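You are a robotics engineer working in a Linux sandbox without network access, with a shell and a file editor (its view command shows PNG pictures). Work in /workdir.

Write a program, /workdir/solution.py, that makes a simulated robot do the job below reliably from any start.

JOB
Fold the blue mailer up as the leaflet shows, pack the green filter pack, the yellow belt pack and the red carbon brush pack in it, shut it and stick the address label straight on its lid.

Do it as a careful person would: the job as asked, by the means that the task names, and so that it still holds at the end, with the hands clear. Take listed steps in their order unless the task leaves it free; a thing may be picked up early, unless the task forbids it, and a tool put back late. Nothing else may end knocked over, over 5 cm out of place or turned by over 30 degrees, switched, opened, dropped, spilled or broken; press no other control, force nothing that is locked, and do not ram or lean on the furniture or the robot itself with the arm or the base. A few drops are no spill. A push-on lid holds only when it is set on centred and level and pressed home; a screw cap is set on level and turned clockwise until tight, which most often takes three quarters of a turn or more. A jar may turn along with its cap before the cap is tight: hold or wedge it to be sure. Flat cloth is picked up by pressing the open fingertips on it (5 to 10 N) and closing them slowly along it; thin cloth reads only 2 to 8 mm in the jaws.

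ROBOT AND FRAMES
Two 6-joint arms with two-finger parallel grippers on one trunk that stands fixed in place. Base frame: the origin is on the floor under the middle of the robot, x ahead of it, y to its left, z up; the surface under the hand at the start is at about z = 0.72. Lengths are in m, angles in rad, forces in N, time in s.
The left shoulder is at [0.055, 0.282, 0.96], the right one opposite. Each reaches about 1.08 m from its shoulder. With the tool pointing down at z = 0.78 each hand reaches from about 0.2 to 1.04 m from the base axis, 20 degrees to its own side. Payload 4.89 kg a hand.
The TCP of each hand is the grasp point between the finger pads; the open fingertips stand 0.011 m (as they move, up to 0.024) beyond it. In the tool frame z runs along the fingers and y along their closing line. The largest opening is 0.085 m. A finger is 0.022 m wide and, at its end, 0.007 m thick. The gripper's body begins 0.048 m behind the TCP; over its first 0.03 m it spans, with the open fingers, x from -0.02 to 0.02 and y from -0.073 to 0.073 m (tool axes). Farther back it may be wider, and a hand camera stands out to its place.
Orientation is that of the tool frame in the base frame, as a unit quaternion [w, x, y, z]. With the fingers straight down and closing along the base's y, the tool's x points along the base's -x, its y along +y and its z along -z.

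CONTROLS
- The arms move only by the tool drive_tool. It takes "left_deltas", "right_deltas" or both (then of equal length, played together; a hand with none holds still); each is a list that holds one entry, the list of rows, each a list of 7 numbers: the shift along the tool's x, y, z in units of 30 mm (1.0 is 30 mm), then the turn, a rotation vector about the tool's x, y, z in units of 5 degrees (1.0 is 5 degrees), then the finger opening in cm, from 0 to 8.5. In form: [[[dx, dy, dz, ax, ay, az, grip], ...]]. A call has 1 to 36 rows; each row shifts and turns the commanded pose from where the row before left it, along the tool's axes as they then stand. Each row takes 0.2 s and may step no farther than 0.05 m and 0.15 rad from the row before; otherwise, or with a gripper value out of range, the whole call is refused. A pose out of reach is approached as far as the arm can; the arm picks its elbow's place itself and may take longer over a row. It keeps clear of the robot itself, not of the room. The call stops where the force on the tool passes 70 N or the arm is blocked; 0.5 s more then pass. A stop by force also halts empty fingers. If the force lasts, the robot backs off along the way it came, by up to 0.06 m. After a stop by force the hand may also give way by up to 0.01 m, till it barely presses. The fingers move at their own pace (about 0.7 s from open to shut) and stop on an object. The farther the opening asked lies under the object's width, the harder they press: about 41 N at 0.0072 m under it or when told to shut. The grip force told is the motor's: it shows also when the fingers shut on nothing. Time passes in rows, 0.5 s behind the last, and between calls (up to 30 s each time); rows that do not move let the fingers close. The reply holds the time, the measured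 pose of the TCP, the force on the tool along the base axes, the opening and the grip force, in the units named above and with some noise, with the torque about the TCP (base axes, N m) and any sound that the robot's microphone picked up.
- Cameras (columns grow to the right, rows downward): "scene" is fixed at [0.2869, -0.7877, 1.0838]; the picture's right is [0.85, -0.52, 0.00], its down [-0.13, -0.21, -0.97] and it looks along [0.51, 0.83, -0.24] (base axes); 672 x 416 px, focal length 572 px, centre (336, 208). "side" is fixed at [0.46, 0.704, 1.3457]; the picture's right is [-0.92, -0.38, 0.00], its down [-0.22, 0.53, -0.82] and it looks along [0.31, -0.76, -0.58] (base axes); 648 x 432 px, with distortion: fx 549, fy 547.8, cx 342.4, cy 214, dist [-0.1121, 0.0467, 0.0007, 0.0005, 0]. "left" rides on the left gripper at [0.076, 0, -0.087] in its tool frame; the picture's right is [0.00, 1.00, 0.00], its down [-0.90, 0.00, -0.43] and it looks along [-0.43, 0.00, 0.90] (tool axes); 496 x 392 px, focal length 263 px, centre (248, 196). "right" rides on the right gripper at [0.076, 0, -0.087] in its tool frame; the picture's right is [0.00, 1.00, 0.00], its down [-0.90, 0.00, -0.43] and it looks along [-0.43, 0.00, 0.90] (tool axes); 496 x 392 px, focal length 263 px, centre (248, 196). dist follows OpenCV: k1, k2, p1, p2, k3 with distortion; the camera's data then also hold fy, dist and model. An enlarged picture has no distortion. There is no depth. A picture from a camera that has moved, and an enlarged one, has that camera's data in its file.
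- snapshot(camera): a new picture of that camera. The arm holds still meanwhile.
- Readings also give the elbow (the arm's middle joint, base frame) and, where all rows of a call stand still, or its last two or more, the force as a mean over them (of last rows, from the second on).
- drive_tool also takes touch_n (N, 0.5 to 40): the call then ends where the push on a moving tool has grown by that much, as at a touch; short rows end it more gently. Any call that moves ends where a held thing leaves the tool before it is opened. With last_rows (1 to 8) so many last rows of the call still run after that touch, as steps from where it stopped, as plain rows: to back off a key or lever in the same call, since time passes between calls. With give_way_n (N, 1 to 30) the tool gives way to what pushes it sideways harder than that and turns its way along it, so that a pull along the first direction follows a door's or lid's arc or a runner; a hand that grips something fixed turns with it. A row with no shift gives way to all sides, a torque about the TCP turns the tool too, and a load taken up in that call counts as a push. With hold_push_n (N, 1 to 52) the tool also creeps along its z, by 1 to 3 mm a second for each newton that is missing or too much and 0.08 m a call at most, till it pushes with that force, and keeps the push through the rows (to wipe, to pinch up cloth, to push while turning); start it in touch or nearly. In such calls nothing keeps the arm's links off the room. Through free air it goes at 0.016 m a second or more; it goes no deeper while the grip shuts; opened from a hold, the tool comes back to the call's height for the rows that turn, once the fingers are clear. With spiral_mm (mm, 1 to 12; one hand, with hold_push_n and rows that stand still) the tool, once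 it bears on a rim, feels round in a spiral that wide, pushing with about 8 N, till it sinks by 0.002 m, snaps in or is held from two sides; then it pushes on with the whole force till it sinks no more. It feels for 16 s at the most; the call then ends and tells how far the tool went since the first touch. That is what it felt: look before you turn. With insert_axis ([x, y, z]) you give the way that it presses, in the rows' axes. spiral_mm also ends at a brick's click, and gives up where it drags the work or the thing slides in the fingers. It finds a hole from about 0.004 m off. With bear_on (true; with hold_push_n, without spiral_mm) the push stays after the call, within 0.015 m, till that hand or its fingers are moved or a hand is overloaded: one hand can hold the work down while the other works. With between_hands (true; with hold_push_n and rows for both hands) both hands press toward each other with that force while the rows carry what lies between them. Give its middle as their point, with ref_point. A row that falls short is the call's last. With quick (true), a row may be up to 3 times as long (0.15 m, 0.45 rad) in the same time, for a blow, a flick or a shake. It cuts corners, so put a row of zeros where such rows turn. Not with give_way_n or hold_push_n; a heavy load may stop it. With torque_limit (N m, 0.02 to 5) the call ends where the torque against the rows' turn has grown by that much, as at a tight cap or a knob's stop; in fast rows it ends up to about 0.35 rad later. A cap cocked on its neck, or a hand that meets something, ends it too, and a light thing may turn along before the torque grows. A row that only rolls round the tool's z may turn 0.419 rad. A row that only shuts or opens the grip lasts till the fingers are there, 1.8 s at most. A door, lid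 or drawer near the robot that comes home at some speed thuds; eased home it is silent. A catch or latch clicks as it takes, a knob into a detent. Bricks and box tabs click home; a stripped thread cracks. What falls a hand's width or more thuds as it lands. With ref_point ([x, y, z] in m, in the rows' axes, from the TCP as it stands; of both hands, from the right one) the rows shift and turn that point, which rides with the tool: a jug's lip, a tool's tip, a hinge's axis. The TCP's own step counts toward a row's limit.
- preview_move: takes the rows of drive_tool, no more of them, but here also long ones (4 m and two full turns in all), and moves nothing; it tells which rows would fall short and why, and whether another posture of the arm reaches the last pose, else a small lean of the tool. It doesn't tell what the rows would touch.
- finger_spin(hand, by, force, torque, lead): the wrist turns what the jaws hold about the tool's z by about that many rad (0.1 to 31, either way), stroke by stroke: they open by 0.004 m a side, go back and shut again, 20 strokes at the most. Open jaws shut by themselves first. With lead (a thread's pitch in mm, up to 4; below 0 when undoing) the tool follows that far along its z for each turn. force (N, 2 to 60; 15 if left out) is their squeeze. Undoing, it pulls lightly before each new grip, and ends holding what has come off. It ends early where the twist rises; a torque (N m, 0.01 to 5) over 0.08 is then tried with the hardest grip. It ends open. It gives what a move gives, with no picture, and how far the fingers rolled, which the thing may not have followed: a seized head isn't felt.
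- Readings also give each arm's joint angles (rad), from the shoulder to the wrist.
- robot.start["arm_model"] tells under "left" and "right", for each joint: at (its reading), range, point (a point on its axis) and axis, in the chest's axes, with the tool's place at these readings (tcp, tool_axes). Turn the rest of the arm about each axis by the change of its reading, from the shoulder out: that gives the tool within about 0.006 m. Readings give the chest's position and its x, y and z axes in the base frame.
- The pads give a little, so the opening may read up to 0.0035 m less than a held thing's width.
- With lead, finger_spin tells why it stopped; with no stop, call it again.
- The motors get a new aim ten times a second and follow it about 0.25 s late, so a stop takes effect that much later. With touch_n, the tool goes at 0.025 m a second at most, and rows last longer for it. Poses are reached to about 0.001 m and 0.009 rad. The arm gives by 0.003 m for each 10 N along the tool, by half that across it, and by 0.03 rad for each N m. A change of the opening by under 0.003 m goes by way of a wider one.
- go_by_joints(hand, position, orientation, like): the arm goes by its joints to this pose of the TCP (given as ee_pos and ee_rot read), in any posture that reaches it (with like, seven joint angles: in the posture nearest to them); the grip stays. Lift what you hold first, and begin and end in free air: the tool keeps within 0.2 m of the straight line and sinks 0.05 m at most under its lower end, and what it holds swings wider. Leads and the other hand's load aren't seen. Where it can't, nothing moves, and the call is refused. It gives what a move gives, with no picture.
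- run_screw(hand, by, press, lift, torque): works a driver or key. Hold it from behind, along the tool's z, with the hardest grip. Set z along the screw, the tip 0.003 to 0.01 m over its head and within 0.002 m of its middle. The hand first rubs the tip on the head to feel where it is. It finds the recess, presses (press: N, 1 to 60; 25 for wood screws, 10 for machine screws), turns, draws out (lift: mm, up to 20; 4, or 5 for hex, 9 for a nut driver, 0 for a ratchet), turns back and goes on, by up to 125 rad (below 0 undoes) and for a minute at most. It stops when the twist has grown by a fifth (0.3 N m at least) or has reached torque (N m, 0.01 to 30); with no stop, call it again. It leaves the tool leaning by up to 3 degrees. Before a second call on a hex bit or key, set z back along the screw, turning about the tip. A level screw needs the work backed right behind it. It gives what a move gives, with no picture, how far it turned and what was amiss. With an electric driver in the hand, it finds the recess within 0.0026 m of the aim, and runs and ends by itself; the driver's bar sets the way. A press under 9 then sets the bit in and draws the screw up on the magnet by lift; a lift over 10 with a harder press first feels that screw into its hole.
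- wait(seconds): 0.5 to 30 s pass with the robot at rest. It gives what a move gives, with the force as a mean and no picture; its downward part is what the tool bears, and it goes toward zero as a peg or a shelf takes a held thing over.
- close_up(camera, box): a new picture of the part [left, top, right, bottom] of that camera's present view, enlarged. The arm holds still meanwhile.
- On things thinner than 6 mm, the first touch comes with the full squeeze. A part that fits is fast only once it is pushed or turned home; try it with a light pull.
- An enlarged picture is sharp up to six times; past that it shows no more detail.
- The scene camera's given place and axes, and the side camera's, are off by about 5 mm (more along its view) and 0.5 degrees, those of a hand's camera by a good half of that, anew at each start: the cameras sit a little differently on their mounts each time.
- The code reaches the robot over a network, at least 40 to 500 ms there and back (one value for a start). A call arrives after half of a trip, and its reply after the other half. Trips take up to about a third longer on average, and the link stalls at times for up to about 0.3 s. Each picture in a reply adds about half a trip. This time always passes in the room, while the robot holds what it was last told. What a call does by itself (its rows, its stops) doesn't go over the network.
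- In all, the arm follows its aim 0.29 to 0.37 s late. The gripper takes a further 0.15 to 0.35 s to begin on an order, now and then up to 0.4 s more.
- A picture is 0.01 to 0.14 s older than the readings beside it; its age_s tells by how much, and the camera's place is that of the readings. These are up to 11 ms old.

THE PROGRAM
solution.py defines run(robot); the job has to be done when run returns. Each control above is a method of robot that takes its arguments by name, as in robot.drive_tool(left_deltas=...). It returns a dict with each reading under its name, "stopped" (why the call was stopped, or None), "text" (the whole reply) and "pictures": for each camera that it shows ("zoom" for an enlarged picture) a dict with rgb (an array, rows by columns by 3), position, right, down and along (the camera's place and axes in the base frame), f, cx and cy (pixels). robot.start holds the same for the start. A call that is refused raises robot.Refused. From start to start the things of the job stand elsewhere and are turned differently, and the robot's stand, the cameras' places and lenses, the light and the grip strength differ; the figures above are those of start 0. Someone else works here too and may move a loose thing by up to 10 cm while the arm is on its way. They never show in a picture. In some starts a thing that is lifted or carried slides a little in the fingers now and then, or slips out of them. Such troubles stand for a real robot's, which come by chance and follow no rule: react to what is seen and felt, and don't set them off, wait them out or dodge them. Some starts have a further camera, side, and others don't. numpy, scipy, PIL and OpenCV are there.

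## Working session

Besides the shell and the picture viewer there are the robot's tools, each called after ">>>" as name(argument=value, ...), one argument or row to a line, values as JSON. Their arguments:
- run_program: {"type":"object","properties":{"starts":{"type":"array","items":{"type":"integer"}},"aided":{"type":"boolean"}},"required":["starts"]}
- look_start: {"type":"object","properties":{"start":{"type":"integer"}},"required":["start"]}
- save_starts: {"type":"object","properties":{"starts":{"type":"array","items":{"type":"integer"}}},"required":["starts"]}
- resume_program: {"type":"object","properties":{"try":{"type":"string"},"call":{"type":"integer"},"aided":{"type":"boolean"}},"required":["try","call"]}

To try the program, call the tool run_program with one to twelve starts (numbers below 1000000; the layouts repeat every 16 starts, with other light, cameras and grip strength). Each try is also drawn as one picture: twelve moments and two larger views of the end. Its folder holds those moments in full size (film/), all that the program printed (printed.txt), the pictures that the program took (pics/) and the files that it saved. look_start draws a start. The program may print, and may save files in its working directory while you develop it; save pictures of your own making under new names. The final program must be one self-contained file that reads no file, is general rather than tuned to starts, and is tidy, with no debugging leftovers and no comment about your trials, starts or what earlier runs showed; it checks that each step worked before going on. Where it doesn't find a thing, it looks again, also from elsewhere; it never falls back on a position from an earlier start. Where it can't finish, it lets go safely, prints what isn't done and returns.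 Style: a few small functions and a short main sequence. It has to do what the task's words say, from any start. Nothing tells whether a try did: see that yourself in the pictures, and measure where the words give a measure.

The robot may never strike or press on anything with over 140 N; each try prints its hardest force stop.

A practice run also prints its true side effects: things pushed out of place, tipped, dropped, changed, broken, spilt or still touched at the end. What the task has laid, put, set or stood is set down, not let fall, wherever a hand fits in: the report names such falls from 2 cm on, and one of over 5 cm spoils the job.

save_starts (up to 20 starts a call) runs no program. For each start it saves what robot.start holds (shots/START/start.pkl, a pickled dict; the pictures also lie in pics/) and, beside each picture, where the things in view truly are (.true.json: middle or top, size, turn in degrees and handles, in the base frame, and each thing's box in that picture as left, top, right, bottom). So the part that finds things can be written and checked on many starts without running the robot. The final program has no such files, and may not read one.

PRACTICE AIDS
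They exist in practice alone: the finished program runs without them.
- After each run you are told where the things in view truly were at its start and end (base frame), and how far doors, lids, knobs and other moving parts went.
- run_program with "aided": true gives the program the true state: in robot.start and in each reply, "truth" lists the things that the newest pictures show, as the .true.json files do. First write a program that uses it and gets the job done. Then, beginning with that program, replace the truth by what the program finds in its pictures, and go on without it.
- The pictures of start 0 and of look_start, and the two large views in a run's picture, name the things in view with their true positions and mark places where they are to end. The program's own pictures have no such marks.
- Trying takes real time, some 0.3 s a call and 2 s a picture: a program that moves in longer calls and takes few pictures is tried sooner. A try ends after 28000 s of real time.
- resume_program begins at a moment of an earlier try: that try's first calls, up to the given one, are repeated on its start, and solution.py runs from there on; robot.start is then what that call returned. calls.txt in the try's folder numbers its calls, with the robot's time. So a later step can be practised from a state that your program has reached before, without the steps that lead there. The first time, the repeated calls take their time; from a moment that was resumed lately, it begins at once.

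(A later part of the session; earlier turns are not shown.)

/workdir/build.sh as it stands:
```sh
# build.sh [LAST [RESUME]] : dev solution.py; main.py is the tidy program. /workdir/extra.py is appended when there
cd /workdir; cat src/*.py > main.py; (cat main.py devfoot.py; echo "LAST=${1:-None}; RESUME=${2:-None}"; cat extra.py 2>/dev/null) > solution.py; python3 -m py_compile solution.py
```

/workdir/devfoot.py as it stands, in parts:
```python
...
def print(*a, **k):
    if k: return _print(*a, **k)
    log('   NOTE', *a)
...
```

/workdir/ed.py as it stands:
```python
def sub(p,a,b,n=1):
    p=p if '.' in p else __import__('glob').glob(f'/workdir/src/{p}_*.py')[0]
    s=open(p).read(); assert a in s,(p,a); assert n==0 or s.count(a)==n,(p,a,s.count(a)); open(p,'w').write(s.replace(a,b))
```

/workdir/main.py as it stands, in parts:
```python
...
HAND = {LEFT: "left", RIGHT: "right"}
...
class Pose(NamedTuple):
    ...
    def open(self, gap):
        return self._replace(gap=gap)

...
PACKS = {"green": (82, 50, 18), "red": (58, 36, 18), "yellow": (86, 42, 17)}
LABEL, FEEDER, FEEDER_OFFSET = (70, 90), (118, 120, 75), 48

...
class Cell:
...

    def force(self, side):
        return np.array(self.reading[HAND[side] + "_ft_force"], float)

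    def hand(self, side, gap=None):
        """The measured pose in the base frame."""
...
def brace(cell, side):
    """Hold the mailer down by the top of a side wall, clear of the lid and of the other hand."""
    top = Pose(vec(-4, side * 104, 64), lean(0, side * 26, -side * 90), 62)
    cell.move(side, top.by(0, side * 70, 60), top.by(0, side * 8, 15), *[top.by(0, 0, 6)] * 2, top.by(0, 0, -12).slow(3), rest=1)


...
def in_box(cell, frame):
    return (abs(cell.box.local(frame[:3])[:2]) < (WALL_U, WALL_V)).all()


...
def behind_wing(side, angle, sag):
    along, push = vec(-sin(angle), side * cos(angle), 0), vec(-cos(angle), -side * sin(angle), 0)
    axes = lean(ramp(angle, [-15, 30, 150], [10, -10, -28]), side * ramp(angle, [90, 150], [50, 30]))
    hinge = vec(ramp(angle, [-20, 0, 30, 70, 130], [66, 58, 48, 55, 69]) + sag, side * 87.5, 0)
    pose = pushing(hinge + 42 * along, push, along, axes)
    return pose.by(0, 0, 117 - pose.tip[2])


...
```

```bash
cd /workdir && cat src/f_fold.py
```

```text
# ---------------------------------------------------------------- folding the tray

FINGER_END = np.array([(x, side * y, -h) for x in (-11, 11) for side in SIDES for y, h in ((6.5, 0), (12, 7))])


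def pushing(point, push, along, axes):
    """The shut fingers with their foremost corner behind this point of a panel's middle plane."""
    corners = FINGER_END @ axes.T
    touch = np.average(corners, 0, np.exp(corners @ push))
    return Pose(point - push * ((corners @ push).max() + CARD / 2) - along * (touch @ along), axes)


def hold_down(cell, side, u, v, axes, gap, hover=25):
    """Pin the card to the table with two open fingertips, at about 25 N."""
    touch = Pose(vec(u, v, CARD + 11 * abs(axes[2, 0]) + (gap / 2 + 6) * abs(axes[2, 1])), axes, gap)
    cell.move(side, touch.by(0, 0, hover), touch.by(0, 0, 6), touch.by(0, 0, -12).slow(3), rest=1)


def rise(cell, side, height):
    cell.move(side, cell.where(side).by(0, 0, height))


def overfold(cell, side, pose):
    """Press a wall down until the fingertips are really at the pose, and let the crease set."""
    extra = 4
    for _ in range(4):
        cell.move(side, pose.by(0, 0, -extra).slow(3), rest=2)
        short = cell.box.local(cell.hand(side).tip)[2] - pose.tip[2]
        if short < 0.8:
            break
        extra += min(1.3 * short, 6)
    cell.move(side, pose.by(0, 0, -extra), rest=7)


def check_pinch(cell, side, panel):
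    if not 0.8 < cell.gap(side) < 2 * CARD:
        raise Trouble(f"the {panel} is not in the fingers")


def wall_grip(side):
    return Pose(vec(-WALL_U, side * 50, 33), lean(0, side * 15, -side * 90))


def grip_wall(cell, side):
    """Hold the mailer by its front wall."""
    grip = wall_grip(side)
    cell.move(side, grip.by(0, side * 15, 60).open(45), *map(grip.open, (45, 20, 20, 10, 0, 0)), rest=3)
    check_pinch(cell, side, "front wall")


def release_wall(cell, side):
    grip = wall_grip(side).open(35)
    cell.move(side, *[grip] * 4, grip.by(0, side * 18, 70))


def carry(cell, goal):
    """Slide the mailer over the table by its front wall."""
    side, goal = LEFT if cell.box.y > 0 else RIGHT, goal._replace(z=cell.box.z)
    grip_wall(cell, side)
    cell.move(side, *[frame.world_pose(wall_grip(side)) for frame in glide(cell.box, goal, 10)], frame=BASE, rest=1)
    cell.box = goal
    release_wall(cell, side)
    measure(cell)


def tilt(cell, side, about_v, start, end, step):
    """Roll the mailer, held by its front wall, about a line on the table."""
    poses = [wall_grip(side).turned(vec(0, about_v, 0), rot_u(-side * angle)) for angle in span(start, end, step)]
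    cell.move(side, *poses, rest=2 * (end > 0))


def under_front(angle):
    axes = lean(ramp(angle, [45, 100], [-45, 0]), -8)
    push, along = vec(sin(angle), 0, cos(angle)), vec(-cos(angle), 0, sin(angle))
    hinge = vec(-WALL_U, -50, CARD / 2) - push * CARD / 2 + 11 * axes[:, 0]
    if angle < 45:
        return Pose(hinge + 63 * along + 18 * axes[:, 2], axes)
    return Pose(hinge + 45 / sin(max(angle, 90)) * along, axes)


def fold_front(cell):
    """Lift the overhanging front wall from below and fold it far over, so that it springs back upright."""
    hold_down(cell, LEFT, 64, 25, lean(0, 35, -90), 65)
    below, above = under_front(-5), Pose(vec(-9, -50, 47), lean(0, -8), 0, 6)
    cell.move(RIGHT, below.by(-35, 0, 120), below.by(-35, 0, 0), *map(under_front, span(-5, 130, 7)), above, rest=1)
    overfold(cell, RIGHT, above.by(3, 0, -11.5))
    upright = under_front(95)
    cell.move(RIGHT, above, *map(under_front, span(130, 95, 10)), upright.by(-25, 0, 0).slow(8), upright.by(-25, 0, 50))
    rise(cell, LEFT, 130)


def under_lid(angle, radius=181, v=60):
    axes = lean(ramp(angle, [16, 35, 70], [-13, -8, 10]), ramp(angle, [100, 130], [50, 45]))
    push, along = vec(-sin(angle), 0, cos(angle)), vec(cos(angle), 0, sin(angle))
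    pose = pushing(vec(WALL_U, v, CARD / 2) + radius * along, push, along, axes)
    return pose.by(*-push * ramp(angle, [0, 90], [16, 0]))


def raise_lid(cell):
    """Tilt the blank to get a finger under the tuck, and swing the lid up on the back wall."""
    under, out = under_lid(16, v=64), under_lid(35, v=150)
    cell.move(LEFT, Pose(vec(100, 150, 130), under.axes), under.by(0, 70, 90))
    grip_wall(cell, RIGHT)
    tilt(cell, RIGHT, -165, 0, 17, 3)
    cell.move(LEFT, under.by(0, 50, 0), under.slow(12), rest=1)
    tilt(cell, RIGHT, -165, 17, 0, 3)
    release_wall(cell, RIGHT)
    hold_down(cell, RIGHT, -8, -20, lean(-13), 80, hover=85)
    cell.move(LEFT, *[under_lid(angle, v=ramp(angle, [16, 45], [64, 56])) for angle in span(16, 94, 6)], rest=4)
    cell.move(LEFT, *[under_lid(angle, v=56) for angle in span(94, 35, 12)], out, out.by(-80, 50, 80))
    rise(cell, RIGHT, 100)


def fold_back(cell):
    """Fold the back wall far over; the finger moves down from the tuck onto the wall itself."""
    hold_down(cell, RIGHT, 0, -215, lean(0, 0, 90), 65)
    behind = [under_lid(angle) for angle in span(cell.angles["back"] - 15, 70, 8)]
    over = [*map(under_lid, span(70, 132, 6)), *[under_lid(133, r, ramp(r, [76, 165], [30, 60])) for r in span(181, 76, 18)]]
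    cell.move(LEFT, behind[0].by(-50, 130, 70), behind[0].by(0, 80, 0), *behind, *over, rest=1)
    overfold(cell, LEFT, under_lid(152, 60, 30))
    cell.move(LEFT, *over[::-1], over[0].by(0, 70, 20), over[0].by(-100, 140, 20))
    rise(cell, RIGHT, 110)


def behind_ear(wall, side, angle, sag=0):
    """The wall is +1 for the back and -1 for the front; it may sag outward by some degrees."""
    along, push = vec(-wall * sin(angle), side * cos(angle), 0), vec(-wall * cos(angle), -side * sin(angle), 0)
    if wall > 0:
        stages = [-15, 5, 25, 45, 105, 125, 145, 162]
        axes = lean(ramp(angle, stages, [1, -5, -13, -20, -20, -25, -30, -33]),
                    side * ramp(angle, stages, [56, 51, 50, 45, 45, 35, 26, 24]))
        radius, height = ramp(angle, [-35, -15, 25], [43, 38, 39]), 19
    else:
        axes, radius, height = lean(ramp(angle, [0, 90], [-10, 0]), side * 8), 32, 36
    pose = pushing(vec(wall * WALL_U, side * 95.7, 0) + radius * along, push, along, axes)
    return pose.by(wall * sag * ramp(angle, [-20, 30], [0.9, 0]), 0, height - pose.tip[2])


def fold_ears(cell, side):
    def sweep(wall, start, end, step):
        sag = max(88 - cell.angles["back" if wall > 0 else "front"], 0)
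        return [behind_ear(wall, side, angle, sag) for angle in span(start, end, step)]

    grip_wall(cell, -side)
    if cell.angles[HAND[side] + " back ear"] < 75:
        inward, outward = sweep(1, -38, 170, 9), sweep(1, 170, 70, 14)
        cell.move(side, inward[0].by(-20, side * 48, 45), inward[0].by(0, side * 34, 3), *inward, rest=8)
        cell.move(side, *outward, outward[-1].by(-25, side * 40, 60))
    inward, outward = sweep(-1, -48, 170, 10), sweep(-1, 170, 75, 14)
    cell.move(side, inward[0].by(0, 0, 50), *inward, rest=8)
    cell.move(side, *outward, outward[-1].by(0, 0, 60))
    release_wall(cell, -side)


def push_lid(cell, side):
    """Push the lid forward from behind, so that the back wall stands upright."""
    def at(u, v=60, z=208, step=45):
        return Pose(vec(u, side * v, z), lean(-10, side * 10), 0, step)

    cell.move(side, at(0, 190, 245), at(140, 170, 245), at(140, z=245), at(140, z=200), at(51, step=12), rest=1)
    cell.move(side, at(88, step=12), at(88, z=250), at(0, 190, 250))


FROM_OUTSIDE = {"u": [-3, -3, -4, -5, -6, -8], "radius": [120, 118, 115, 112, 110, 110], "behind": [10, 10, 10, 10, 9, 8],
                "forward": [-8] * 6, "outward": [47, 49, 48, 37, 24, 5], "roll": [0] * 6}
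FROM_FRONT = {"u": [-39, -39, -37, -27, -17, -8], "radius": [110, 102, 96, 103, 110, 110], "behind": [10, 11, 12, 11, 10, 8],
              "forward": [-45, -45, -45, -36, -21, -8], "outward": [0, 18, 44, 40, 25, 5], "roll": [0, -12, -20, -20, -14, 0]}


def under_side(side, angle, way):
    """The ways keep the fingers off the flap's corner, which would catch on them."""
    u, radius, behind, forward, outward, roll = (ramp(angle, [12, 30, 50, 65, 80, 100], values) for values in way.values())
    return Pose(vec(u, side * (WALL_V + radius * cos(angle) + behind * sin(angle)),
                    CARD / 2 + radius * sin(angle) - behind * cos(angle)), lean(forward, side * outward, side * roll))


def over_side(side, angle):
    """The inner finger turns the inner wall down while the outer finger comes to lie outside."""
    axes, gap = lean(-8, side * ramp(angle, [110, 150], [5, 0])), ramp(angle, [110, 165], [0, 50])
    touch = vec(-6, side * (93 + 47 * cos(angle) + 2 * sin(angle)), 65.2 + 47 * sin(angle) - 2 * cos(angle))
    return Pose(touch + side * axes[:, 1] * (gap / 2 + 6.5), axes, gap)


def beside_wall(side, angle, outward=45, gap=85):
    """The outer fingertip behind the outer wall, which stands at this angle."""
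    axes = lean(-8, side * outward)
    touch = vec(-6, side * (WALL_V + 45 * cos(angle) + 3 * sin(angle)), CARD / 2 + 45 * sin(angle) - 3 * cos(angle))
    return Pose(touch - side * axes[:, 1] * gap / 2, axes, gap, 10)


def astride(side, gap, height=35):
    return Pose(vec(-6, side * (101.5 - gap / 2), height), lean(-8), gap)


def roll_side(cell, side):
    """Tilt the mailer to get a finger under the side flap, raise it and roll it over the ears."""
    by_feeder = side * cell.box.local(cell.label[:3])[1] > 0
    raising = [under_side(side, angle, FROM_FRONT if by_feeder else FROM_OUTSIDE) for angle in span(12, 100, 5)]
    under = raising[0]
    cell.move(side, under.by(-55, 0, 80) if by_feeder else under.back(90))
    tilt(cell, -side, -side * WALL_V, 0, 9.5, 2)
    cell.move(side, under.by(-45, 0, 0) if by_feeder else under.back(45), under.slow(10), rest=1)
    tilt(cell, -side, -side * WALL_V, 9.5, 0, 2)
    cell.move(side, *raising)
    check_pinch(cell, -side, "front wall")
    cell.move(side, *[over_side(side, angle) for angle in span(110, 180, 5)], rest=2)


def regain_side(cell, side, outer, bend):
    """Bring a side flap upright that was partly or wholly rolled and has sprung open."""
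    if bend < 80:
        rolling = [over_side(side, angle) for angle in span(90 + bend, 180, 5)]
        raising = [rolling[0].turned(vec(0, side * WALL_V, 0), rot_u(side * (angle - 90))).slow(10)
                   for angle in span(outer - 12, 90, 5)]
    else:
        rolling = [beside_wall(side, 90, 45 * share, 50 + 35 * share) for share in span(1, 0, 0.1)]
        raising = [beside_wall(side, angle) for angle in span(max(outer - 15, 22), 90, 6)]
    cell.move(side, raising[0].back(70).slow(45), *raising, *rolling, rest=1)


def pinch_side(cell, side):
    """Pinch the double wall flat. Rocking the hand outward lifts the tabs over the floor."""
    shut = astride(side, 11).open(0)
    for most in (6, 10, 10, 12, 12, 12):
        rocking = [shut.turned(shut.tip, rot_u(-side * most * share)) for share in (0.3, 0.6, 1, 1, 1, 0.6, 0.3, 0)]
        cell.move(side, *[shut] * 3, *rocking, rest=2)
        if cell.gap(side) < 11:
            break
    if not 2 * CARD < cell.gap(side) < 11:
        raise Trouble("the side wall does not fold flat")


def latch_side(cell, side):
    """Stroke the inner wall down, with an ever firmer grip, until its tabs click into the floor."""
    cell.move(side, astride(side, 50).slow(7), *[astride(side, gap) for gap in (45, 40, 35, 30, 25, 21, 18, 15, 12) for _ in range(2)])
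    for grip in map(astride(side, 11).open, (6, 4.5, 4, 3.5, 3)):
        pinch_side(cell, side)
        cell.move(side, *[grip] * 5, grip.by(0, 0, -11).slow(2), *[astride(side, 13, 24)] * 4, astride(side, 13).slow(5))
        if cell.clicks:
            break
    cell.move(side, *[astride(side, gap) for gap in (20, 25, 25)], astride(side, 25, 80))


def seat_side(cell, side):
    above = Pose(vec(-6, side * 94.5, 80), lean(-8))
    cell.move(side, above, rest=3)
    cell.settle(side)
    cell.move(side, above.by(0, 0, -6), above.by(0, 0, -25).slow(3), rest=2)
    cell.move(side, above, above.by(-10, side * 40, 55))


def lock_side(cell, side):
    """Fold a side wall over the ears and press its tabs home."""
    outer, top, inner = (cell.angles.get(HAND[side] + part, 0) for part in (" outer", " top", " inner"))
    if outer < 75:
        cell.clicks = 0
    grip_wall(cell, -side)
    if cell.angles["back"] < 87:
        push_lid(cell, side)
    if outer > 25 and top + inner > 20:
        regain_side(cell, side, outer, top + inner)
    else:
        roll_side(cell, side)
    latch_side(cell, side)
    seat_side(cell, side)
    release_wall(cell, -side)
    if not cell.clicks:
        raise Trouble("the side wall's tabs have not clicked home")
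    if cell.angles.get(HAND[-side] + " outer", 0) > 75:  # with the back wall upright that side sinks in farther
        seat_side(cell, -side)
```

```bash
cd /workdir && cat src/g_pack.py src/h_shut.py src/i_label.py src/z_main.py
```

```text
# ---------------------------------------------------------------- packing

GRIP_HEIGHT = 9
PACK_U, PACK_EDGE = 3, 77  # the packs keep away from the front and the sides, leaving room for the tuck and the wings


def brace(cell, side):
    """Hold the mailer down by the top of a side wall, clear of the lid and of the other hand."""
    top = Pose(vec(-4, side * 104, 64), lean(0, side * 26, -side * 90), 62)
    cell.move(side, top.by(0, side * 70, 60), top.by(0, side * 8, 15), *[top.by(0, 0, 6)] * 2, top.by(0, 0, -12).slow(3), rest=1)


def release_brace(cell, side):
    cell.move(side, cell.where(side).by(0, side * 30, 80), lookout(side))


def in_box(cell, frame):
    return (abs(cell.box.local(frame[:3])[:2]) < (WALL_U, WALL_V)).all()


def outside_box(cell):
    return lambda frame: on_table(cell)(frame) and not in_box(cell, frame)


def facing(point):
    """A frame at the point with u pointing away from the left shoulder."""
    return Frame(*point[:3], np.degrees(np.arctan2(*(point[:2] - SHOULDER[:2])[::-1])))


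def travel(cell, frame, pose):
    """Take the left hand to a pose, round the upright lid."""
    start, end = cell.where(LEFT), cell.box.local_pose(frame.world_pose(pose))
    (u0, v0, z0), (u1, v1, z1) = start.tip, end.tip
    round_lid = max(u0, u1) > 0 and min(u0, u1) < 200 and min(v0, v1) < 260
    way = [spot.by(0, max(260 - spot.tip[1], 0), max(z0, z1) - spot.tip[2]) for spot in (start, end)] if round_lid else []
    cell.move(LEFT, *way, end, rest=1)
    cell.settle(LEFT)


def locate_pack(cell, colour):
    """Look for a pack from above its last known place, and then from all round."""
    for which in (None, 2, 0, 3, 1):
        if which is None and cell.packs[colour]:
            travel(cell, facing(cell.packs[colour]), Pose(vec(-50, 0, 150), lean(-25), 85))
            views = cell.views(LEFT)
        else:
            travel(cell, cell.box, lookout(LEFT))
            views = look_round(cell, which or 0, cell.box)
        cell.packs[colour] = find_pack(views, colour, cell.box.z, outside_box(cell))
        if cell.packs[colour]:
            return cell.packs[colour]
    raise Trouble(f"the {colour} pack was not found")


def rake(cell, frame, above, shift):
    """Set a fingertip on the pack below and draw it along."""
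    travel(cell, frame, above.by(0, 0, 70))
    cell.move(LEFT, above, frame=frame, rest=1)
    cell.move(LEFT, above.by(0, 0, -16).slow(3), frame=frame, touch_n=3)
    top = cell.where(LEFT, frame).by(0, 0, -1.5)
    cell.move(LEFT, top, *[top.by(*shift, 0).slow(8)] * 2, top.by(*shift, 75), frame=frame)


def holds(cell, colour):
    cell.laden = abs(cell.gap(LEFT) - PACKS[colour][1]) < 5
    return cell.laden


def pick_pack(cell, colour):
    width = PACKS[colour][1]
    grip = Pose(vec(0, 0, GRIP_HEIGHT), lean(-10), width + 20)
    for _ in range(6):
        pack = locate_pack(cell, colour)
        pack = pack._replace(yaw=facing(pack).yaw + wrap(pack.yaw - facing(pack).yaw, 180))
        if overreach(LEFT, pack.world(grip.back(WRIST).tip)) > 0:
            rake(cell, facing(pack), Pose(vec(0, 0, 33), lean(-35)), (-110, 0))
            cell.packs[colour] = facing(pack).shifted(-110, 0)
            continue
        travel(cell, pack, grip.by(0, 0, 90))
        cell.move(LEFT, grip.by(0, 0, 35), frame=pack, rest=2)
        seen = find_pack(cell.views(LEFT), colour, cell.box.z, outside_box(cell))
        if seen and near(pack, 8)(seen):
            pack = seen._replace(yaw=pack.yaw + wrap(seen.yaw - pack.yaw, 180))
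            if cell.move(LEFT, grip.by(0, 0, 18), grip.slow(6), frame=pack, touch_n=6):
                cell.move(LEFT, grip.open(width - 9), frame=pack, rest=4)
                if holds(cell, colour):
                    cell.move(LEFT, grip.by(0, 0, 88).open(width - 9), frame=pack)
                    return
                cell.move(LEFT, grip, frame=pack, rest=3)
        rise(cell, LEFT, 70)
    raise Trouble(f"the {colour} pack could not be picked up")


def place_pack(cell, colour, v, lowest):
    """Set the pack down in the mailer, unless it has slipped out on the way."""
    width = PACKS[colour][1]
    down = Pose(vec(PACK_U, v, CARD + GRIP_HEIGHT), lean(-10), width - 9)
    travel(cell, cell.box, down.by(-7, 0, 86))
    if holds(cell, colour):
        cell.move(LEFT, down.by(0, 0, 16), rest=1)
        cell.move(LEFT, down.by(0, 0, lowest - down.tip[2]).slow(3), touch_n=4)
        free = cell.where(LEFT).open(width + 5)
        cell.laden = False
        cell.move(LEFT, *[free] * 4, free.by(0, 0, 30), free.by(-10, 0, 90))


def packs_inside(cell):
    """Where the packs lie that are on the mailer's floor, in its frame."""
    travel(cell, cell.box, Pose(vec(3, 0, 168), lean(), 85))
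    views = cell.views(LEFT)
    found = {colour: find_pack(views, colour, cell.box.z + CARD, partial(in_box, cell)) for colour in PACKS}
    return {colour: Frame(*cell.box.local(pack[:3]), wrap(pack.yaw - cell.box.yaw, 180)) for colour, pack in found.items() if pack}


def draw_pack(cell, pack, shift):
    spot = np.clip(pack.y, -58, 58)
    rake(cell, cell.box, Pose(vec(pack.x, spot, 35), lean(-10, -0.35 * spot)), shift * (1 + 2 / np.hypot(*shift)))


def shove(cell, colour, pack, side):
    """Push a pack toward a side wall; draw it there if no finger fits behind it."""
    width = PACKS[colour][1]
    start, end = (Pose(vec(PACK_U, v, 8), lean(-10)) for v in (pack.y - side * (width / 2 + 17), side * (PACK_EDGE - width - 13)))
    if abs(start.tip[1]) < 32:
        cell.move(LEFT, start.by(-14, 0, 100), start.by(0, 0, 28), rest=1)
        if cell.move(LEFT, start.slow(6), touch_n=5):
            cell.move(LEFT, end.slow(8), end, end.by(0, -side * 8, 0), start.by(0, 0, 30), start.by(-14, 0, 100))
            return
        cell.move(LEFT, start.by(0, 0, 30), start.by(-14, 0, 100))
    draw_pack(cell, pack, vec(0, side * (PACK_EDGE - width / 2) - pack.y))


def turn_tray(cell):
    """Turn the tray toward the left arm if its wrist would come down on the lid."""
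    excess = cell.box.yaw - facing(cell.box).yaw - 45
    if excess > 8:
        carry(cell, cell.box.shifted(0.7 * excess, 0, 0, -excess))


def fill_tray(cell):
    """The first two packs go to the sides, the third between them, where only the fingers' thin ends fit."""
    for _ in range(14):
        inside = packs_inside(cell)
        cell.packed |= set(inside)
        missing = sorted(set(PACKS) - cell.packed, key=lambda colour: cell.packs[colour].x if cell.packs[colour] else np.inf)
        if not missing:
            return inside
        sides = list(zip(sorted(inside, key=lambda colour: inside[colour].y), (RIGHT, LEFT)))
        short = [(colour, inside[colour], side) for colour, side in sides
                 if side * inside[colour].y + PACKS[colour][1] / 2 < PACK_EDGE - 6]
        if short:
            shove(cell, *short[-1])
            measure(cell)
            continue
        pick_pack(cell, missing[0])
        if len(inside) < 2:
            place_pack(cell, missing[0], (-20, 24)[len(inside)], 8)
        else:
            place_pack(cell, missing[0], np.mean([inside[colour].y - side * PACKS[colour][1] / 2 for colour, side in sides]), 16.5)
    raise Trouble("the packs are not all in the mailer")


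def way_out_of_lid(colour, pack):
    """The shift that takes a pack from where a wing or the tuck will come down."""
    length, width, _ = PACKS[colour]
    farthest = PACK_EDGE - width / 2 - 25 * abs(sin(pack.yaw))
    return vec(max(length / 2 - 42 - pack.x, 0), np.clip(pack.y, -farthest, farthest) - pack.y)


def pack_mailer(cell):
    """Put the packs in and draw them clear of the lid's way."""
    turn_tray(cell)
    for _ in range(6):
        inside = fill_tray(cell)
        shifts = [(pack, way_out_of_lid(colour, pack)) for colour, pack in inside.items()]
        astray = [(pack, shift) for pack, shift in shifts if abs(shift).max() >= 3]
        if not astray:
            return
        draw_pack(cell, *astray[0])
        measure(cell)
    raise Trouble("a pack lies in the lid's way")


# ---------------------------------------------------------------- shutting the lid

def behind_wing(side, angle, sag):
    along, push = vec(-sin(angle), side * cos(angle), 0), vec(-cos(angle), -side * sin(angle), 0)
    axes = lean(ramp(angle, [-15, 30, 150], [10, -10, -28]), side * ramp(angle, [90, 150], [50, 30]))
    hinge = vec(ramp(angle, [-20, 0, 30, 70, 130], [66, 58, 48, 55, 69]) + sag, side * 87.5, 0)
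    pose = pushing(hinge + 42 * along, push, along, axes)
    return pose.by(0, 0, 117 - pose.tip[2])


def fold_wing(cell, side):
    other_folded = cell.angles.get(HAND[-side] + " wing", 0) > 45
    (brace if other_folded else grip_wall)(cell, -side)
    sag = 2 * max(89 - cell.angles["back"], 0)
    inward, outward = ([behind_wing(side, angle, sag) for angle in sweep] for sweep in (span(-22, 150, 9), span(150, 65, 14)))
    cell.move(side, inward[0].by(-60, side * 90, 30), inward[0].by(0, side * 50, 15), *inward, rest=8)
    cell.move(side, *outward, outward[-1].by(-40, side * 50, 40))
    (release_brace if other_folded else release_wall)(cell, -side)


def lid_edge(rise):
    """The middle of the crease between lid and tuck when the lid stands this far above level."""
    return vec(WALL_U - 104 * cos(rise), 0, 65.3 + 104 * sin(rise))


def lid_rise(cell):
    return 180 - cell.angles["back"] - cell.angles.get("lid", 0)


def on_tuck(rise, slant=76):
    """Pinching the tuck, which slants forward from the vertical, with the lid at this rise."""
    return Pose(lid_edge(rise) + (3, -50, 0) + 28 * vec(-sin(slant), 0, cos(slant)), lean(-slant, 0, 90))


def fold_tuck(cell):
    """Turn the tuck forward, and tip the lid back to fold it far over."""
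    rise = lid_rise(cell)
    slant = np.clip(cell.angles.get("tuck", 0) + 90 - rise, -10, 76)
    grip, free = on_tuck(rise, slant), on_tuck(90).open(30)
    turning = [on_tuck(ramp(t, [0, 0.5, 1], [rise, 112, 150]), ramp(t, [0, 0.7], [slant, 76])) for t in span(0, 1, 0.035)]
    brace(cell, LEFT)
    cell.move(RIGHT, grip.back(60).by(-70, -140, 0).open(60), grip.back(60).open(60),
              *map(grip.open, (60, 40, 25, 15, 8, 0, 0)), rest=2)
    check_pinch(cell, RIGHT, "tuck")
    cell.move(RIGHT, *turning, rest=7)
    check_pinch(cell, RIGHT, "tuck")
    cell.move(RIGHT, *map(on_tuck, span(150, 85, 5)), *map(free.open, (0, 10, 20, 30, 30)),
              free.back(50).slow(15), free.back(50).by(-10, -60, 60))
    release_brace(cell, LEFT)


def on_lid(rise):
    return lid_edge(rise) + 33 * vec(cos(rise), 0, -sin(rise)) + CARD / 2 * vec(sin(rise), 0, cos(rise)) + (0, 15, 0)


def astride_lid(rise, tuck):
    """One fingertip on the lid and one on the tuck."""
    droop = tuck - rise
    low = lid_edge(rise) - 36 * vec(cos(droop), 0, sin(droop)) + CARD / 2 * vec(-sin(droop), 0, cos(droop)) + (0, 15, 0)
    line = on_lid(rise) - low
    return Pose(low + line / 2, lean(-np.degrees(np.arctan2(line[2], line[0])), 0, 90), np.linalg.norm(line))


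def lowering_lid(rise):
    turn, gap = ramp(rise, [17, 26], [10, 34]), ramp(rise, [17, 26], [48, 40])
    return Pose(on_lid(rise) - gap / 2 * vec(cos(turn), 0, sin(turn)), lean(-turn, 0, 90), gap)


def tuck_lid_in(cell):
    """Bring the lid down with the tuck curled in behind the front wall."""
    draw = [Pose(lid_edge(rise) + (-30, 15, -12), lean(ramp(rise, [58, 75, 98], [15, 10, 0]), 0, 90), 85)
            for rise in span(max(lid_rise(cell), 55) + 6, 58, 5)]
    curl = [astride_lid(ramp(t, [0, 0.4, 0.8, 1], [60, 45, 35, 26]), ramp(t, [0, 0.8, 1], [50, 118, 116]))
            for t in span(0.2, 1, 0.045)]
    brace(cell, LEFT)
    cell.move(RIGHT, draw[0].by(0, -150, 70), draw[0].by(0, 0, 65), *draw, curl[0], rest=1)
    cell.move(RIGHT, *curl, rest=1)
    cell.move(RIGHT, *map(lowering_lid, span(26, 8, 1.5)), rest=2)
    cell.move(RIGHT, lowering_lid(8).by(0, 0, 25).slow(5), lowering_lid(8).by(0, -80, 100))
    release_brace(cell, LEFT)


def press_lid(cell):
    """Press the lid home, lift the finger and feel whether it has stayed down."""
    top = Pose(vec(-32, 0, RIM), lean(0, 0, 90))
    cell.move(RIGHT, top.by(0, -30, 80), top.by(0, 0, 45), top.by(0, 0, 28).slow(10), rest=1)
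    cell.move(RIGHT, top.by(0, 0, -7).slow(3), rest=6, touch_n=22)
    cell.move(RIGHT, top.by(0, 0, 25).slow(5), rest=3)
    cell.move(RIGHT, top.by(0, 0, -1).slow(3), touch_n=1.5)
    height = cell.box.local(cell.hand(RIGHT).tip)[2]
    cell.move(RIGHT, top.by(0, 0, 30).slow(8), top.by(0, -60, 100))
    if height > RIM + 3:
        raise Trouble("the lid does not stay shut")


# ---------------------------------------------------------------- the label

LABEL_V = -18  # the leaflet shows it this far from the middle of the lid


def on_corner(depth=10, gap=0):
    """In the label's frame: the fingers on its free right corner, which they bend up by 40 degrees."""
    return Pose(vec(-11.7 - depth * cos(40), -36, 0.5 + depth * sin(40)), lean(-50, 0, 90), gap)


def locate_label(cell):
    """Look for the label from above its last known place, and then from all round."""
    for which in (None, 2, 0, 3):
        if which is None:
            views = cell.look_from({RIGHT: Pose(vec(-60, 0, 110), lean(-30), 85)}, cell.label._replace(yaw=0))
        else:
            views = look_round(cell, which, cell.box)
        seen = find_label(views, cell.box.z + FEEDER[2], near(cell.label, 150))
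        if seen:
            cell.label = seen
            return seen
    raise Trouble("the label was not found")


def peel_label(cell):
    """Pinch the label's corner and roll it off its backing."""
    for _ in range(4):
        label = locate_label(cell)
        cell.move(RIGHT, on_corner(60, 36).by(0, 0, 40), on_corner(45, 36), frame=label, rest=2)
        cell.settle(RIGHT)
        if find_label(cell.views(RIGHT), label.z, near(label, 8)):
            break
        cell.move(RIGHT, on_corner(60, 36).by(0, 0, 60), frame=label)
    rolled = [on_corner().turned(vec(0, -22.5, 0), rot_u(-angle)) for angle in span(0, 30, 5)]
    cell.move(RIGHT, on_corner(10, 36).slow(10), *[on_corner(10, gap) for gap in (36, 30, 24, 18, 12, 6, 0)], frame=label, rest=3)
    cell.move(RIGHT, *rolled, *[rolled[-1].by(0, 0, z) for z in (3, 6, 10, 16, 25, 45, 70)], on_corner().by(0, 0, 100),
              frame=label, rest=2)
    if find_label(cell.views(RIGHT), label.z, near(label, 20)):
        raise Trouble("the label is still on its feeder")


def lay_label(cell):
    """Lower the label onto the lid; the left hand pins it there while the right one lets go."""
    place = cell.box.shifted(0, LABEL_V, RIM - 0.5)
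    corner, middle = on_corner(), Pose(vec(5, 5, 0), lean(0, 25, -90))
    cell.move(RIGHT, corner.by(0, 0, 100), corner.by(0, 0, 60), frame=place, rest=2)
    cell.settle(RIGHT)
    view, = cell.look_from({LEFT: Pose(vec(25, 60, 130), lean(0, 10, -90), 85)}, place)
    hanging = place.world([(along - 12, v, 60 - along) for along in (4, 11, 18) for v in (-10, 10, 30)])
    if sample(view.mask("dull white")[0], view.project(hanging)).mean() < 0.5:
        raise Trouble("the label is not in the fingers")
    cell.move(LEFT, middle.by(0, 90, 100), frame=place)
    cell.move(RIGHT, corner.by(0, 0, 50), corner.by(0, 0, 1).slow(4), frame=place, rest=2)
    cell.move(LEFT, middle.by(0, 60, 80), middle.by(0, 0, 15), middle.by(0, 0, 6), middle.by(0, 0, -2).slow(3), frame=place, rest=3)
    free = corner.by(0, 0, 1).open(12)
    cell.move(RIGHT, *map(free.open, (3, 6, 9, 12, 12, 12, 12, 12)), free.back(25).slow(3), free.by(-40, -40, 120), frame=place)
    cell.move(LEFT, middle.by(0, 0, 15), middle.by(0, 60, 80), frame=place)


def label_on_lid(cell):
    for which in (0, 1):
        for label in white_sheets(look_round(cell, which, cell.box), cell.box.z + RIM - 1, partial(in_box, cell)):
            return label._replace(yaw=cell.box.yaw + wrap(label.yaw - cell.box.yaw, 180))
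    raise Trouble("the label is not on the lid")


def press_label(cell):
    """Press the label down all over, and see that it lies straight."""
    label = label_on_lid(cell)
    for v in (33.7, 11.2, -11.2, -33.7):
        spots = [Pose(vec(u, v, 0), lean()) for u in (23.3, 0, -23.3)]
        cell.move(LEFT, *[spot.by(0, 0, z).slow(step) for spot in spots for z, step in ((9, 45), (-5, 4), (-5, 4), (9, 45))],
                  frame=label)
    rise(cell, LEFT, 60)
    if abs(label_on_lid(cell).yaw - cell.box.yaw) > 4:
        raise Trouble("the label is not straight")


# ---------------------------------------------------------------- the job

def creases(side, angle, *parts):
    return {f"{HAND[side]} {part}": angle for part in parts}


def ears(wall):
    return {f"{name} {wall} ear": -17 for name in HAND.values()}


JOB = [  # what is done, how, and at what angles the creases should stand afterward
    ("find the things", survey, None),
    ("slide the blank to the table's edge", slide_to_edge, None),
    ("fold the front wall", fold_front, {"front": 87, **ears("front")}),
    ("raise the lid", raise_lid, {"back": 40}),
    ("fold the back wall", fold_back, {"back": 87, **ears("back")}),
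    ("fold the left ears", partial(fold_ears, side=LEFT), creases(LEFT, 88, "front ear", "back ear")),
    ("fold the right ears", partial(fold_ears, side=RIGHT), creases(RIGHT, 88, "front ear", "back ear")),
    ("lock the right wall", partial(lock_side, side=RIGHT), creases(RIGHT, 90, "outer", "top", "inner")),
    ("lock the left wall", partial(lock_side, side=LEFT), creases(LEFT, 90, "outer", "top", "inner")),
    ("put the packs in", pack_mailer, {}),
    ("fold the left wing", partial(fold_wing, side=LEFT), creases(LEFT, 90, "wing")),
    ("fold the right wing", partial(fold_wing, side=RIGHT), creases(RIGHT, 90, "wing")),
    ("fold the tuck", fold_tuck, {"tuck": 75, "lid": -3}),
    ("tuck the lid in", tuck_lid_in, {"lid": 77, "tuck": 98}),
    ("press the lid shut", press_lid, {"lid": 90, "tuck": 90}),
    ("peel the label", peel_label, None),
    ("lay the label on the lid", lay_label, None),
    ("press the label down", press_label, None)]


def let_go(cell):
    """Set down what is carried, open the fingers and draw the hands up, one that holds card last."""
    cell.settle(*SIDES)
    if cell.laden:
        cell.laden, pose = False, cell.where(LEFT, BASE)
        cell.move(LEFT, pose.by(0, 0, TABLE_HEIGHT + GRIP_HEIGHT - pose.tip[2]).slow(5), frame=BASE, touch_n=4)
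    for side in sorted(SIDES, key=lambda side: 0.8 < cell.gap(side) < 12):
        pose = cell.where(side, BASE).open(min(cell.gap(side) + 30, 85))
        with suppress(Trouble):
            cell.move(side, *[pose] * 4, pose.back(25).by(0, 0, 90).slow(15), frame=BASE)


def bring_back(cell):
    """Carry the open mailer back if it has been pushed out of place."""
    if cell.angles.get("front", 0) < 75 or cell.angles.get("lid", 0) > 45:
        return
    if not near(cell.workplace, 40)(cell.box) or abs(wrap(cell.box.yaw - cell.workplace.yaw)) > 15:
        carry(cell, cell.workplace)


def attempt(cell, action, expected):
    """Carry out a step and check it; after a failure, let go and see how things stand."""
    try:
        bring_back(cell)
        action(cell)
        if expected is not None:
            measure(cell, expected)
            hidden = {name: angle for name, angle in expected.items() if name.endswith(("top", "inner", "tuck"))}
            for name, angle in expected.items():
                if name not in hidden and angle > 0 and cell.angles[name] < angle - (5 if name.endswith("wing") else 14):
                    raise Trouble(f"the {name} crease stands at {cell.angles[name]:.0f} degrees")
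            cell.angles.update(hidden)
        return True
    except (Trouble, cell.robot.Refused) as trouble:
        print("Trouble:", trouble)
    with suppress(Trouble, cell.robot.Refused):
        let_go(cell)
        if cell.table:
            measure(cell, expected or {})
    return False


def run(robot):
    cell = Cell(robot)
    for done, (_, action, expected) in enumerate(JOB):
        if not any(attempt(cell, action, expected) for _ in range(3)):
            print("Not done:", "; ".join(name for name, *_ in JOB[done:]))
            return
    print("The mailer is folded, packed, shut and labelled.")
```

```bash
cd /workdir && cat devfoot.py extra.py sm.sh summ.py; nproc
```

```text
# ======== development harness (not part of the final program)
import pickle, glob, time, sys, traceback
np.set_printoptions(precision=1, suppress=True, linewidth=200)
LOG = open('log.txt', 'w'); T0 = time.time()
def log(*a): print(*a, file=LOG); LOG.flush()
TRIES = 3
_print = print
def print(*a, **k):
    if k: return _print(*a, **k)
    log('   NOTE', *a)
def short(n): return ''.join(w[0] for w in n.split()).upper()+('g' if 'wing' in n else '')
class Spy:
    def __init__(s, robot):
        s.r = robot; s.start = robot.start; s.Refused = robot.Refused; s.n = 0; s.T = {}; s.cell = None; s.t = 0; s.shots = 0; s.truth(robot.start)
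    def truth(s, st):
        for t in st.get('truth') or []: s.T[t['name']] = t; t['n'] = s.n
    def __getattr__(s, name):
        def call(**k):
            out = getattr(s.r, name)(**k); s.n += 1; s.truth(out); c = s.cell
            fr = [f for f in traceback.extract_stack()[:-1] if f.name not in ('move', 'move_both', 'look_from', 'views', '<listcomp>', '<lambda>', '<dictcomp>')]
            tag = f'{fr[-2].name}>{fr[-1].name}:{fr[-1].lineno}'
            if name == 'snapshot':
                pickle.dump(dict(picture=out['pictures'][k['camera']], reading={a: b for a, b in c.reading.items() if a not in ('pictures', 'truth', 'arm_model')}, truth=out.get('truth'), state=state(c), tag=tag, camera=k['camera']), open(f'snap_{s.n:03d}.pkl', 'wb'))
            if 't' in out:
                old = c.reading; c.reading = out; s.t = out['t']
                extra = [l[:110] for l in out['text'].split('\n') if not l.startswith(('t:', 'left_', 'right_', 'chest', 'left joints', 'right joints', 'stops so far'))]
                f = c.box or Frame(0, 0, 720, 0)
                log(f"#{s.n} t={out['t']:.0f} {tag}", *[f"{HAND[h][0].upper()}{f.local(c.hand(h).tip)} F{rot_z(-f.yaw)@c.force(h)} g{c.gap(h):.1f}" for h in SIDES if HAND[h]+'_deltas' in k or np.linalg.norm(c.force(h)) > 6], *extra)
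                c.reading = old
            return out
        return call
    def report(s, what=''):
        c = s.cell; m = s.T.get('blue mailer'); o = f'   == {what} #{s.n} real {time.time()-T0:.0f} box {np.array(c.box) if c.box else None} ' + ' '.join(f'{short(k)}={v:.0f}' for k, v in c.angles.items())
        if m and c.box:
            o += f"\n      TRUE off {c.box.local(np.array(m['centre'])*1000)-(0,0,1.5)} yaw {wrap(m['yaw']+90-c.box.yaw):.1f} tilt {m['tilt']} " + ' '.join(sorted(f"{short(n[12:])}={t['now']:.0f}" for n, t in s.T.items() if 'now' in t and s.n-t['n'] < 2 and abs(t['now']) > 2.5))
        log(o)
def state(c): return pickle.loads(pickle.dumps({k: plain(v) for k, v in c.__dict__.items() if k not in ('robot', 'reading', 'move')}))
def plain(v):
    if isinstance(v, (Frame, Pose)): return (type(v).__name__, tuple(v))
    if isinstance(v, dict): return {k: plain(x) for k, x in v.items()}
    return v
def unplain(v):
    if isinstance(v, tuple) and len(v) == 2 and isinstance(v[0], str) and v[0] in ('Frame', 'Pose'): return globals()[v[0]](*v[1])
    if isinstance(v, dict): return {k: unplain(x) for k, x in v.items()}
    return v
def run(robot):
    global SPY
    SPY = spy = Spy(robot); marks = {}; first = 0
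    if RESUME:
        marks = pickle.load(open(f'/workdir/runs/{RESUME[0]}/marks.pkl', 'rb')); first = RESUME[1]
        cell = Cell.__new__(Cell); spy.n, st, cell.reading = marks[first]; cell.__dict__.update(unplain(st)); cell.robot = spy
    else: cell = Cell(spy)
    spy.cell = cell
    for i, (name, step, expected) in list(enumerate(JOB))[first:LAST]:
        marks[i] = (spy.n, state(cell), {a: b for a, b in cell.reading.items() if a not in ('pictures', 'truth', 'arm_model')}); pickle.dump(marks, open('marks.pkl', 'wb'))
        log(f'STEP {i} {name} (call {spy.n})')
        try:
            if not any(attempt(cell, step, expected) for _ in range(TRIES)): raise Trouble('gave up')
        except Exception:
            log('FAILED', traceback.format_exc()[-900:]); spy.report('failed'); spy.snapshot(camera='left'); spy.snapshot(camera='right'); spy.report('failed'); _print('failed at', i, name); return
        log(f'   real {time.time()-T0:.0f}')
    marks[LAST or len(JOB)] = (spy.n, state(cell), {a: b for a, b in cell.reading.items() if a not in ('pictures', 'truth', 'arm_model')}); pickle.dump(marks, open('marks.pkl', 'wb'))
    extra(cell, spy)
def extra(cell, spy): pass
_inside=packs_inside
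def packs_inside(cell):
    r=_inside(cell); o='   packs '+' '.join(f'{k[0]}{np.array(v)[[0,1,3]]}' for k,v in r.items())
    if SPY.T:
        b=true_box(SPY); o+=' TRUE '+' '.join(f"{n[0]}{b.local(np.array(t['centre'])*1000)[:2]}" for n,t in SPY.T.items() if 'pack' in n and SPY.n-t['n']<1)+f' box {cell.box.local(b[:3])[:2]}'
    log(o); return r
def true_angles(spy):
    T={n[12:].replace(' wall top',' top').replace(' wall','').replace('lid wing','wing').replace(' flap',''): t for n,t in spy.T.items() if 'now' in t and spy.n-t['n']<2}
    A={k:t['now'] for k,t in T.items()}; b=true_box(spy)
    def el(k,sg):
        a=rot_z(-b.yaw)@T[k]['axis']*(1 if 'left' in k else -1)*sg; return np.degrees(np.arctan2(a[2],a[0]*sg))
    for k in T:
        for w,sg in (('front',-1),('back',1)):
            if w+' ear' in k and w not in A: A[w]=el(k,sg)
    for k in T:
        if 'wing' in k and 'lid' not in A and 'back' in A: A['lid']=wrap(el(k,1)-A['back'])
    return A
def true_box(spy):
    m=spy.T['blue mailer']; ys=[]
    for n,t in spy.T.items():
        if 'outer wall' in n and spy.n-t['n']<2: sg=1 if 'left' in n else -1; ys.append(np.degrees(np.arctan2(sg*t['axis'][1],sg*t['axis'][0])))
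    return Frame(m['centre'][0]*1000,m['centre'][1]*1000,720,np.mean(ys+[wrap(m['yaw']+90)]))
_measure=measure; _fit=fit_mailer; MATCH=[]
def fit_mailer(*a,**k): r=_fit(*a,**k); MATCH.append(round(float(r[2]),2)); return r
def measure(cell,expected=()):
    before=cell.box; MATCH.clear(); spy=SPY
    try: _measure(cell,expected)
    except Trouble: log('   measure FAILED',MATCH); raise
    m=max(MATCH[-3:])
    if len(MATCH)>3: log('   NOTE matches',MATCH)
    o=f'   measure {m:.2f} moved {before.local(cell.box[:3])[:2]} {cell.box.yaw-before.yaw:.1f} z {cell.box.z:.1f} '
    if spy.T:
        b=true_box(spy); A=true_angles(spy); e=cell.box.local(b[:3]); o+=f'ERR {e[:2]} {b.yaw-cell.box.yaw:.1f} '+' '.join(f"{short(k)}={v:.0f}/{A.get(k,-99):.0f}" for k,v in cell.angles.items() if k in expected or k in ('front','back') or abs(v-A.get(k,v))>8)
        o+=' | '+' '.join(f'{short(k)}={v:.0f}' for k,v in A.items() if k not in cell.angles and abs(v)>3)
        if OVERRIDE:
            if np.hypot(*e[:2])>3 or abs(b.yaw-cell.box.yaw)>1.5: cell.box=b._replace(z=cell.box.z); o+=' OVERRIDE'
            cell.angles.update({k:v for k,v in A.items() if k in cell.angles or abs(v)>3})
    else: o+=' '.join(f"{short(k)}={v:.0f}" for k,v in cell.angles.items() if k in expected or k in ('front','back'))
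    log(o); return m
OVERRIDE=False
def midstep(robot,run_,step,gaps):
    global SPY
    SPY=spy=Spy(robot); marks=pickle.load(open(f'/workdir/runs/{run_}/marks.pkl','rb'))
    cell=Cell.__new__(Cell); _,st,_=marks[step]; cell.__dict__.update(unplain(st)); cell.robot=spy; cell.reading=robot.start; spy.cell=cell
    cell.aim={s:cell.hand(s,g) for s,g in zip(SIDES,gaps)}; return cell
def peek(cell,tag='',p=(0,-90,45),half=80,cams=('scene',),keys=None):
    import json
    for cam in cams:
        if cam in HAND.values(): SPY.snapshot(camera=cam); continue
        c=CAMS[cam]; P=cell.box.world(p)/1000-c['position']; z=P@c['along']; u=c['cx']+c['f']*(P@c['right'])/z; v=c['cy']+c['f']*(P@c['down'])/z; k=c['f']*half/1000/z
        SPY.close_up(camera=cam,box=[int(max(0,u-k*1.3)),int(max(0,v-k)),int(min(c['W'],u+k*1.3)),int(min(c['H'],v+k))])
    A=true_angles(SPY); b=true_box(SPY)
    log(f'     PEEK {tag} box {cell.box.local(b[:3])[:2]} {b.yaw-cell.box.yaw:.1f}',*[f'{short(k)}={v:.0f}' for k,v in sorted(A.items()) if abs(v)>3 and (not keys or any(x in k for x in keys))])
def cams_of(run_):
    import json; from PIL import Image
    global CAMS; CAMS={}
    for n in ('scene','side'):
        for f in glob.glob(f'/workdir/runs/{run_}/pics/000_{n}.json'):
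            c=json.load(open(f)); c={k:np.array(v) if isinstance(v,list) else v for k,v in c.items()}; c['W'],c['H']=Image.open(f[:-4]+'png').size; CAMS[n]=c
# sm.sh run [from-step]: short summary of a batch; ALL=1 also shows plain measure lines
for R in /workdir/runs/$1_*; do echo == $(basename $R); sed -n "/STEP ${2:-0} /,\$p" $R/log.txt | grep -E "STEP|measure |FAILED|Trouble|Error|heard|stopped|NOTE|leant|reach" | grep -vE "(place_pack|press_lid).*as much as|^#[^;]*[0-9] stopped in row [0-9]+ \(\w+ hand\): the held thing left the tool;[^;]*$|heard: click, click$|gave up" | sed -E 's/^STEP ([0-9]+) .*/S\1/; s/   measure / /; s/ z 7[12][0-9.]+//; s/ +/ /g; s/hand out of reach, approached as far as the arm can/OOR/' | awk -v all=$ALL '/^S[0-9]/{s=$0; next} /^ 0\.[789][0-9] moved \[ ?-?[0-6]\.[0-9]? +-?[0-6]\.[0-9]? ?\]/&&!all&&!bad{next} /^#/{if($3==last)next; last=$3} /NOTE/{bad=1} /^ 0\./{bad=0} {print s, $0}' | cut -c1-${W:-190}; grep STEP $R/log.txt | tail -1; done
import json,glob,pickle,numpy as np
for s in range(16):
    th={}
    for f in glob.glob(f'shots/{s}/pics/*.true.json'):
        for t in json.load(open(f))['things']: th[t['name']]=t
    st=pickle.load(open(f'shots/{s}/start.pkl','rb'))
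    print('== start',s,list(st['pictures']),st['left_ee_pos'],st['right_ee_pos'],st['chest position'])
    for n,t in th.items():
        if 'size' in t: print('  ',n,t.get('centre',t.get('top')),t['size'],t['yaw'])
    if s<2: print([n for n in th])
2
```

```bash
cd /workdir && python3 - <<'E'
import ast,re,collections
src=open('main.py').read(); t=ast.parse(src)
names=collections.Counter(n.id for n in ast.walk(t) if isinstance(n,ast.Name) and isinstance(n.ctx,ast.Load))
attrs=collections.Counter(n.attr for n in ast.walk(t) if isinstance(n,ast.Attribute))
for n in t.body:
    if isinstance(n,(ast.FunctionDef,ast.ClassDef)):
        if not names[n.name]: print('unused def',n.name)
        if isinstance(n,ast.ClassDef):
            for m in n.body:
                if isinstance(m,ast.FunctionDef) and not attrs[m.name]: print('unused method',m.name)
    if isinstance(n,ast.Assign):
        for x in ast.walk(n.targets[0]):
            if isinstance(x,ast.Name) and not names[x.id]: print('unused const',x.id)
    if isinstance(n,(ast.Import,ast.ImportFrom)):
        for a in n.names:
            if not names[a.asname or a.name]: print('unused import',a.name)
for f in ast.walk(t):
    if isinstance(f,ast.FunctionDef):
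        loads={n.id for n in ast.walk(f) if isinstance(n,ast.Name) and isinstance(n.ctx,ast.Load)}
        st={n.id for n in ast.walk(f) if isinstance(n,ast.Name) and isinstance(n.ctx,ast.Store)}|{a.arg for a in f.args.args}
        u=st-loads-{'_','self'}
        if u: print(f.name,u)
print(max(map(len,src.split('\n'))), len(src.split('\n')))
print(sorted(((f.end_lineno-f.lineno+1,f.name) for f in ast.walk(t) if isinstance(f,ast.FunctionDef)))[-6:])
E
cmp main.py good_082.py && echo same; ls runs | tail -5; df -h /workdir | tail -1; du -sh runs
```

```text
unused const FEEDER_OFFSET
unused method __init__
unused method __init__
unused method force
unused def run
135 1416
[(19, 'lock_side'), (20, 'attempt'), (21, 'fill_tray'), (23, 'pick_pack'), (25, 'refine'), (27, 'move_both')]
same
081_start48
082_start64
082_start79
082_start91
082_start92
/dev/vda        252G  5.7G   76G   7% /
4.1G	runs
```

```bash
cd /workdir && cat ed.py && python3 - <<'E'
from ed import sub
import re,glob
sub('a','LABEL, FEEDER, FEEDER_OFFSET = (70, 90), (118, 120, 75), 48','LABEL, FEEDER_HEIGHT = (70, 90), 75')
for f in glob.glob('src/*.py'):
    s=open(f).read(); n=s.replace('FEEDER[2]','FEEDER_HEIGHT')
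    if n!=s: open(f,'w').write(n)
sub('c','''    def force(self, side):
        return np.array(self.reading[HAND[side] + "_ft_force"], float)

''','')
g=open('src/g_pack.py').read()
a=g.index('def brace('); b=g.index('def in_box(')
br=g[a:b]; open('src/g_pack.py','w').write(g[:a]+g[b:])
sub('h','def behind_wing(',br+'def behind_wing(')
d=open('devfoot.py').read()
d=d.replace("TRIES = 3\n","TRIES = 3\nCell.force = lambda self, side: np.array(self.reading[HAND[side] + '_ft_force'], float)\n")
open('devfoot.py','w').write(d)
E
./build.sh; diff main.py good_082.py | head -70; grep -n FEEDER main.py
```

```text
def sub(p,a,b,n=1):
    p=p if '.' in p else __import__('glob').glob(f'/workdir/src/{p}_*.py')[0]
    s=open(p).read(); assert a in s,(p,a); assert n==0 or s.count(a)==n,(p,a,s.count(a)); open(p,'w').write(s.replace(a,b))
128c128
< LABEL, FEEDER_HEIGHT = (70, 90), 75
---
> LABEL, FEEDER, FEEDER_OFFSET = (70, 90), (118, 120, 75), 48
484a485,487
>     def force(self, side):
>         return np.array(self.reading[HAND[side] + "_ft_force"], float)
> 
593c596
<         cell.label = cell.label or find_label(views, cell.box.z + FEEDER_HEIGHT, on_table(cell))
---
>         cell.label = cell.label or find_label(views, cell.box.z + FEEDER[2], on_table(cell))
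982a986,995
> def brace(cell, side):
>     """Hold the mailer down by the top of a side wall, clear of the lid and of the other hand."""
>     top = Pose(vec(-4, side * 104, 64), lean(0, side * 26, -side * 90), 62)
>     cell.move(side, top.by(0, side * 70, 60), top.by(0, side * 8, 15), *[top.by(0, 0, 6)] * 2, top.by(0, 0, -12).slow(3), rest=1)
> 
> 
> def release_brace(cell, side):
>     cell.move(side, cell.where(side).by(0, side * 30, 80), lookout(side))
> 
> 
1152,1161d1164
< def brace(cell, side):
<     """Hold the mailer down by the top of a side wall, clear of the lid and of the other hand."""
<     top = Pose(vec(-4, side * 104, 64), lean(0, side * 26, -side * 90), 62)
<     cell.move(side, top.by(0, side * 70, 60), top.by(0, side * 8, 15), *[top.by(0, 0, 6)] * 2, top.by(0, 0, -12).slow(3), rest=1)
< 
< 
< def release_brace(cell, side):
<     cell.move(side, cell.where(side).by(0, side * 30, 80), lookout(side))
< 
< 
1272c1275
<         seen = find_label(views, cell.box.z + FEEDER_HEIGHT, near(cell.label, 150))
---
>         seen = find_label(views, cell.box.z + FEEDER[2], near(cell.label, 150))
128:LABEL, FEEDER_HEIGHT = (70, 90), 75
593:        cell.label = cell.label or find_label(views, cell.box.z + FEEDER_HEIGHT, on_table(cell))
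1272:        seen = find_label(views, cell.box.z + FEEDER_HEIGHT, near(cell.label, 150))
```

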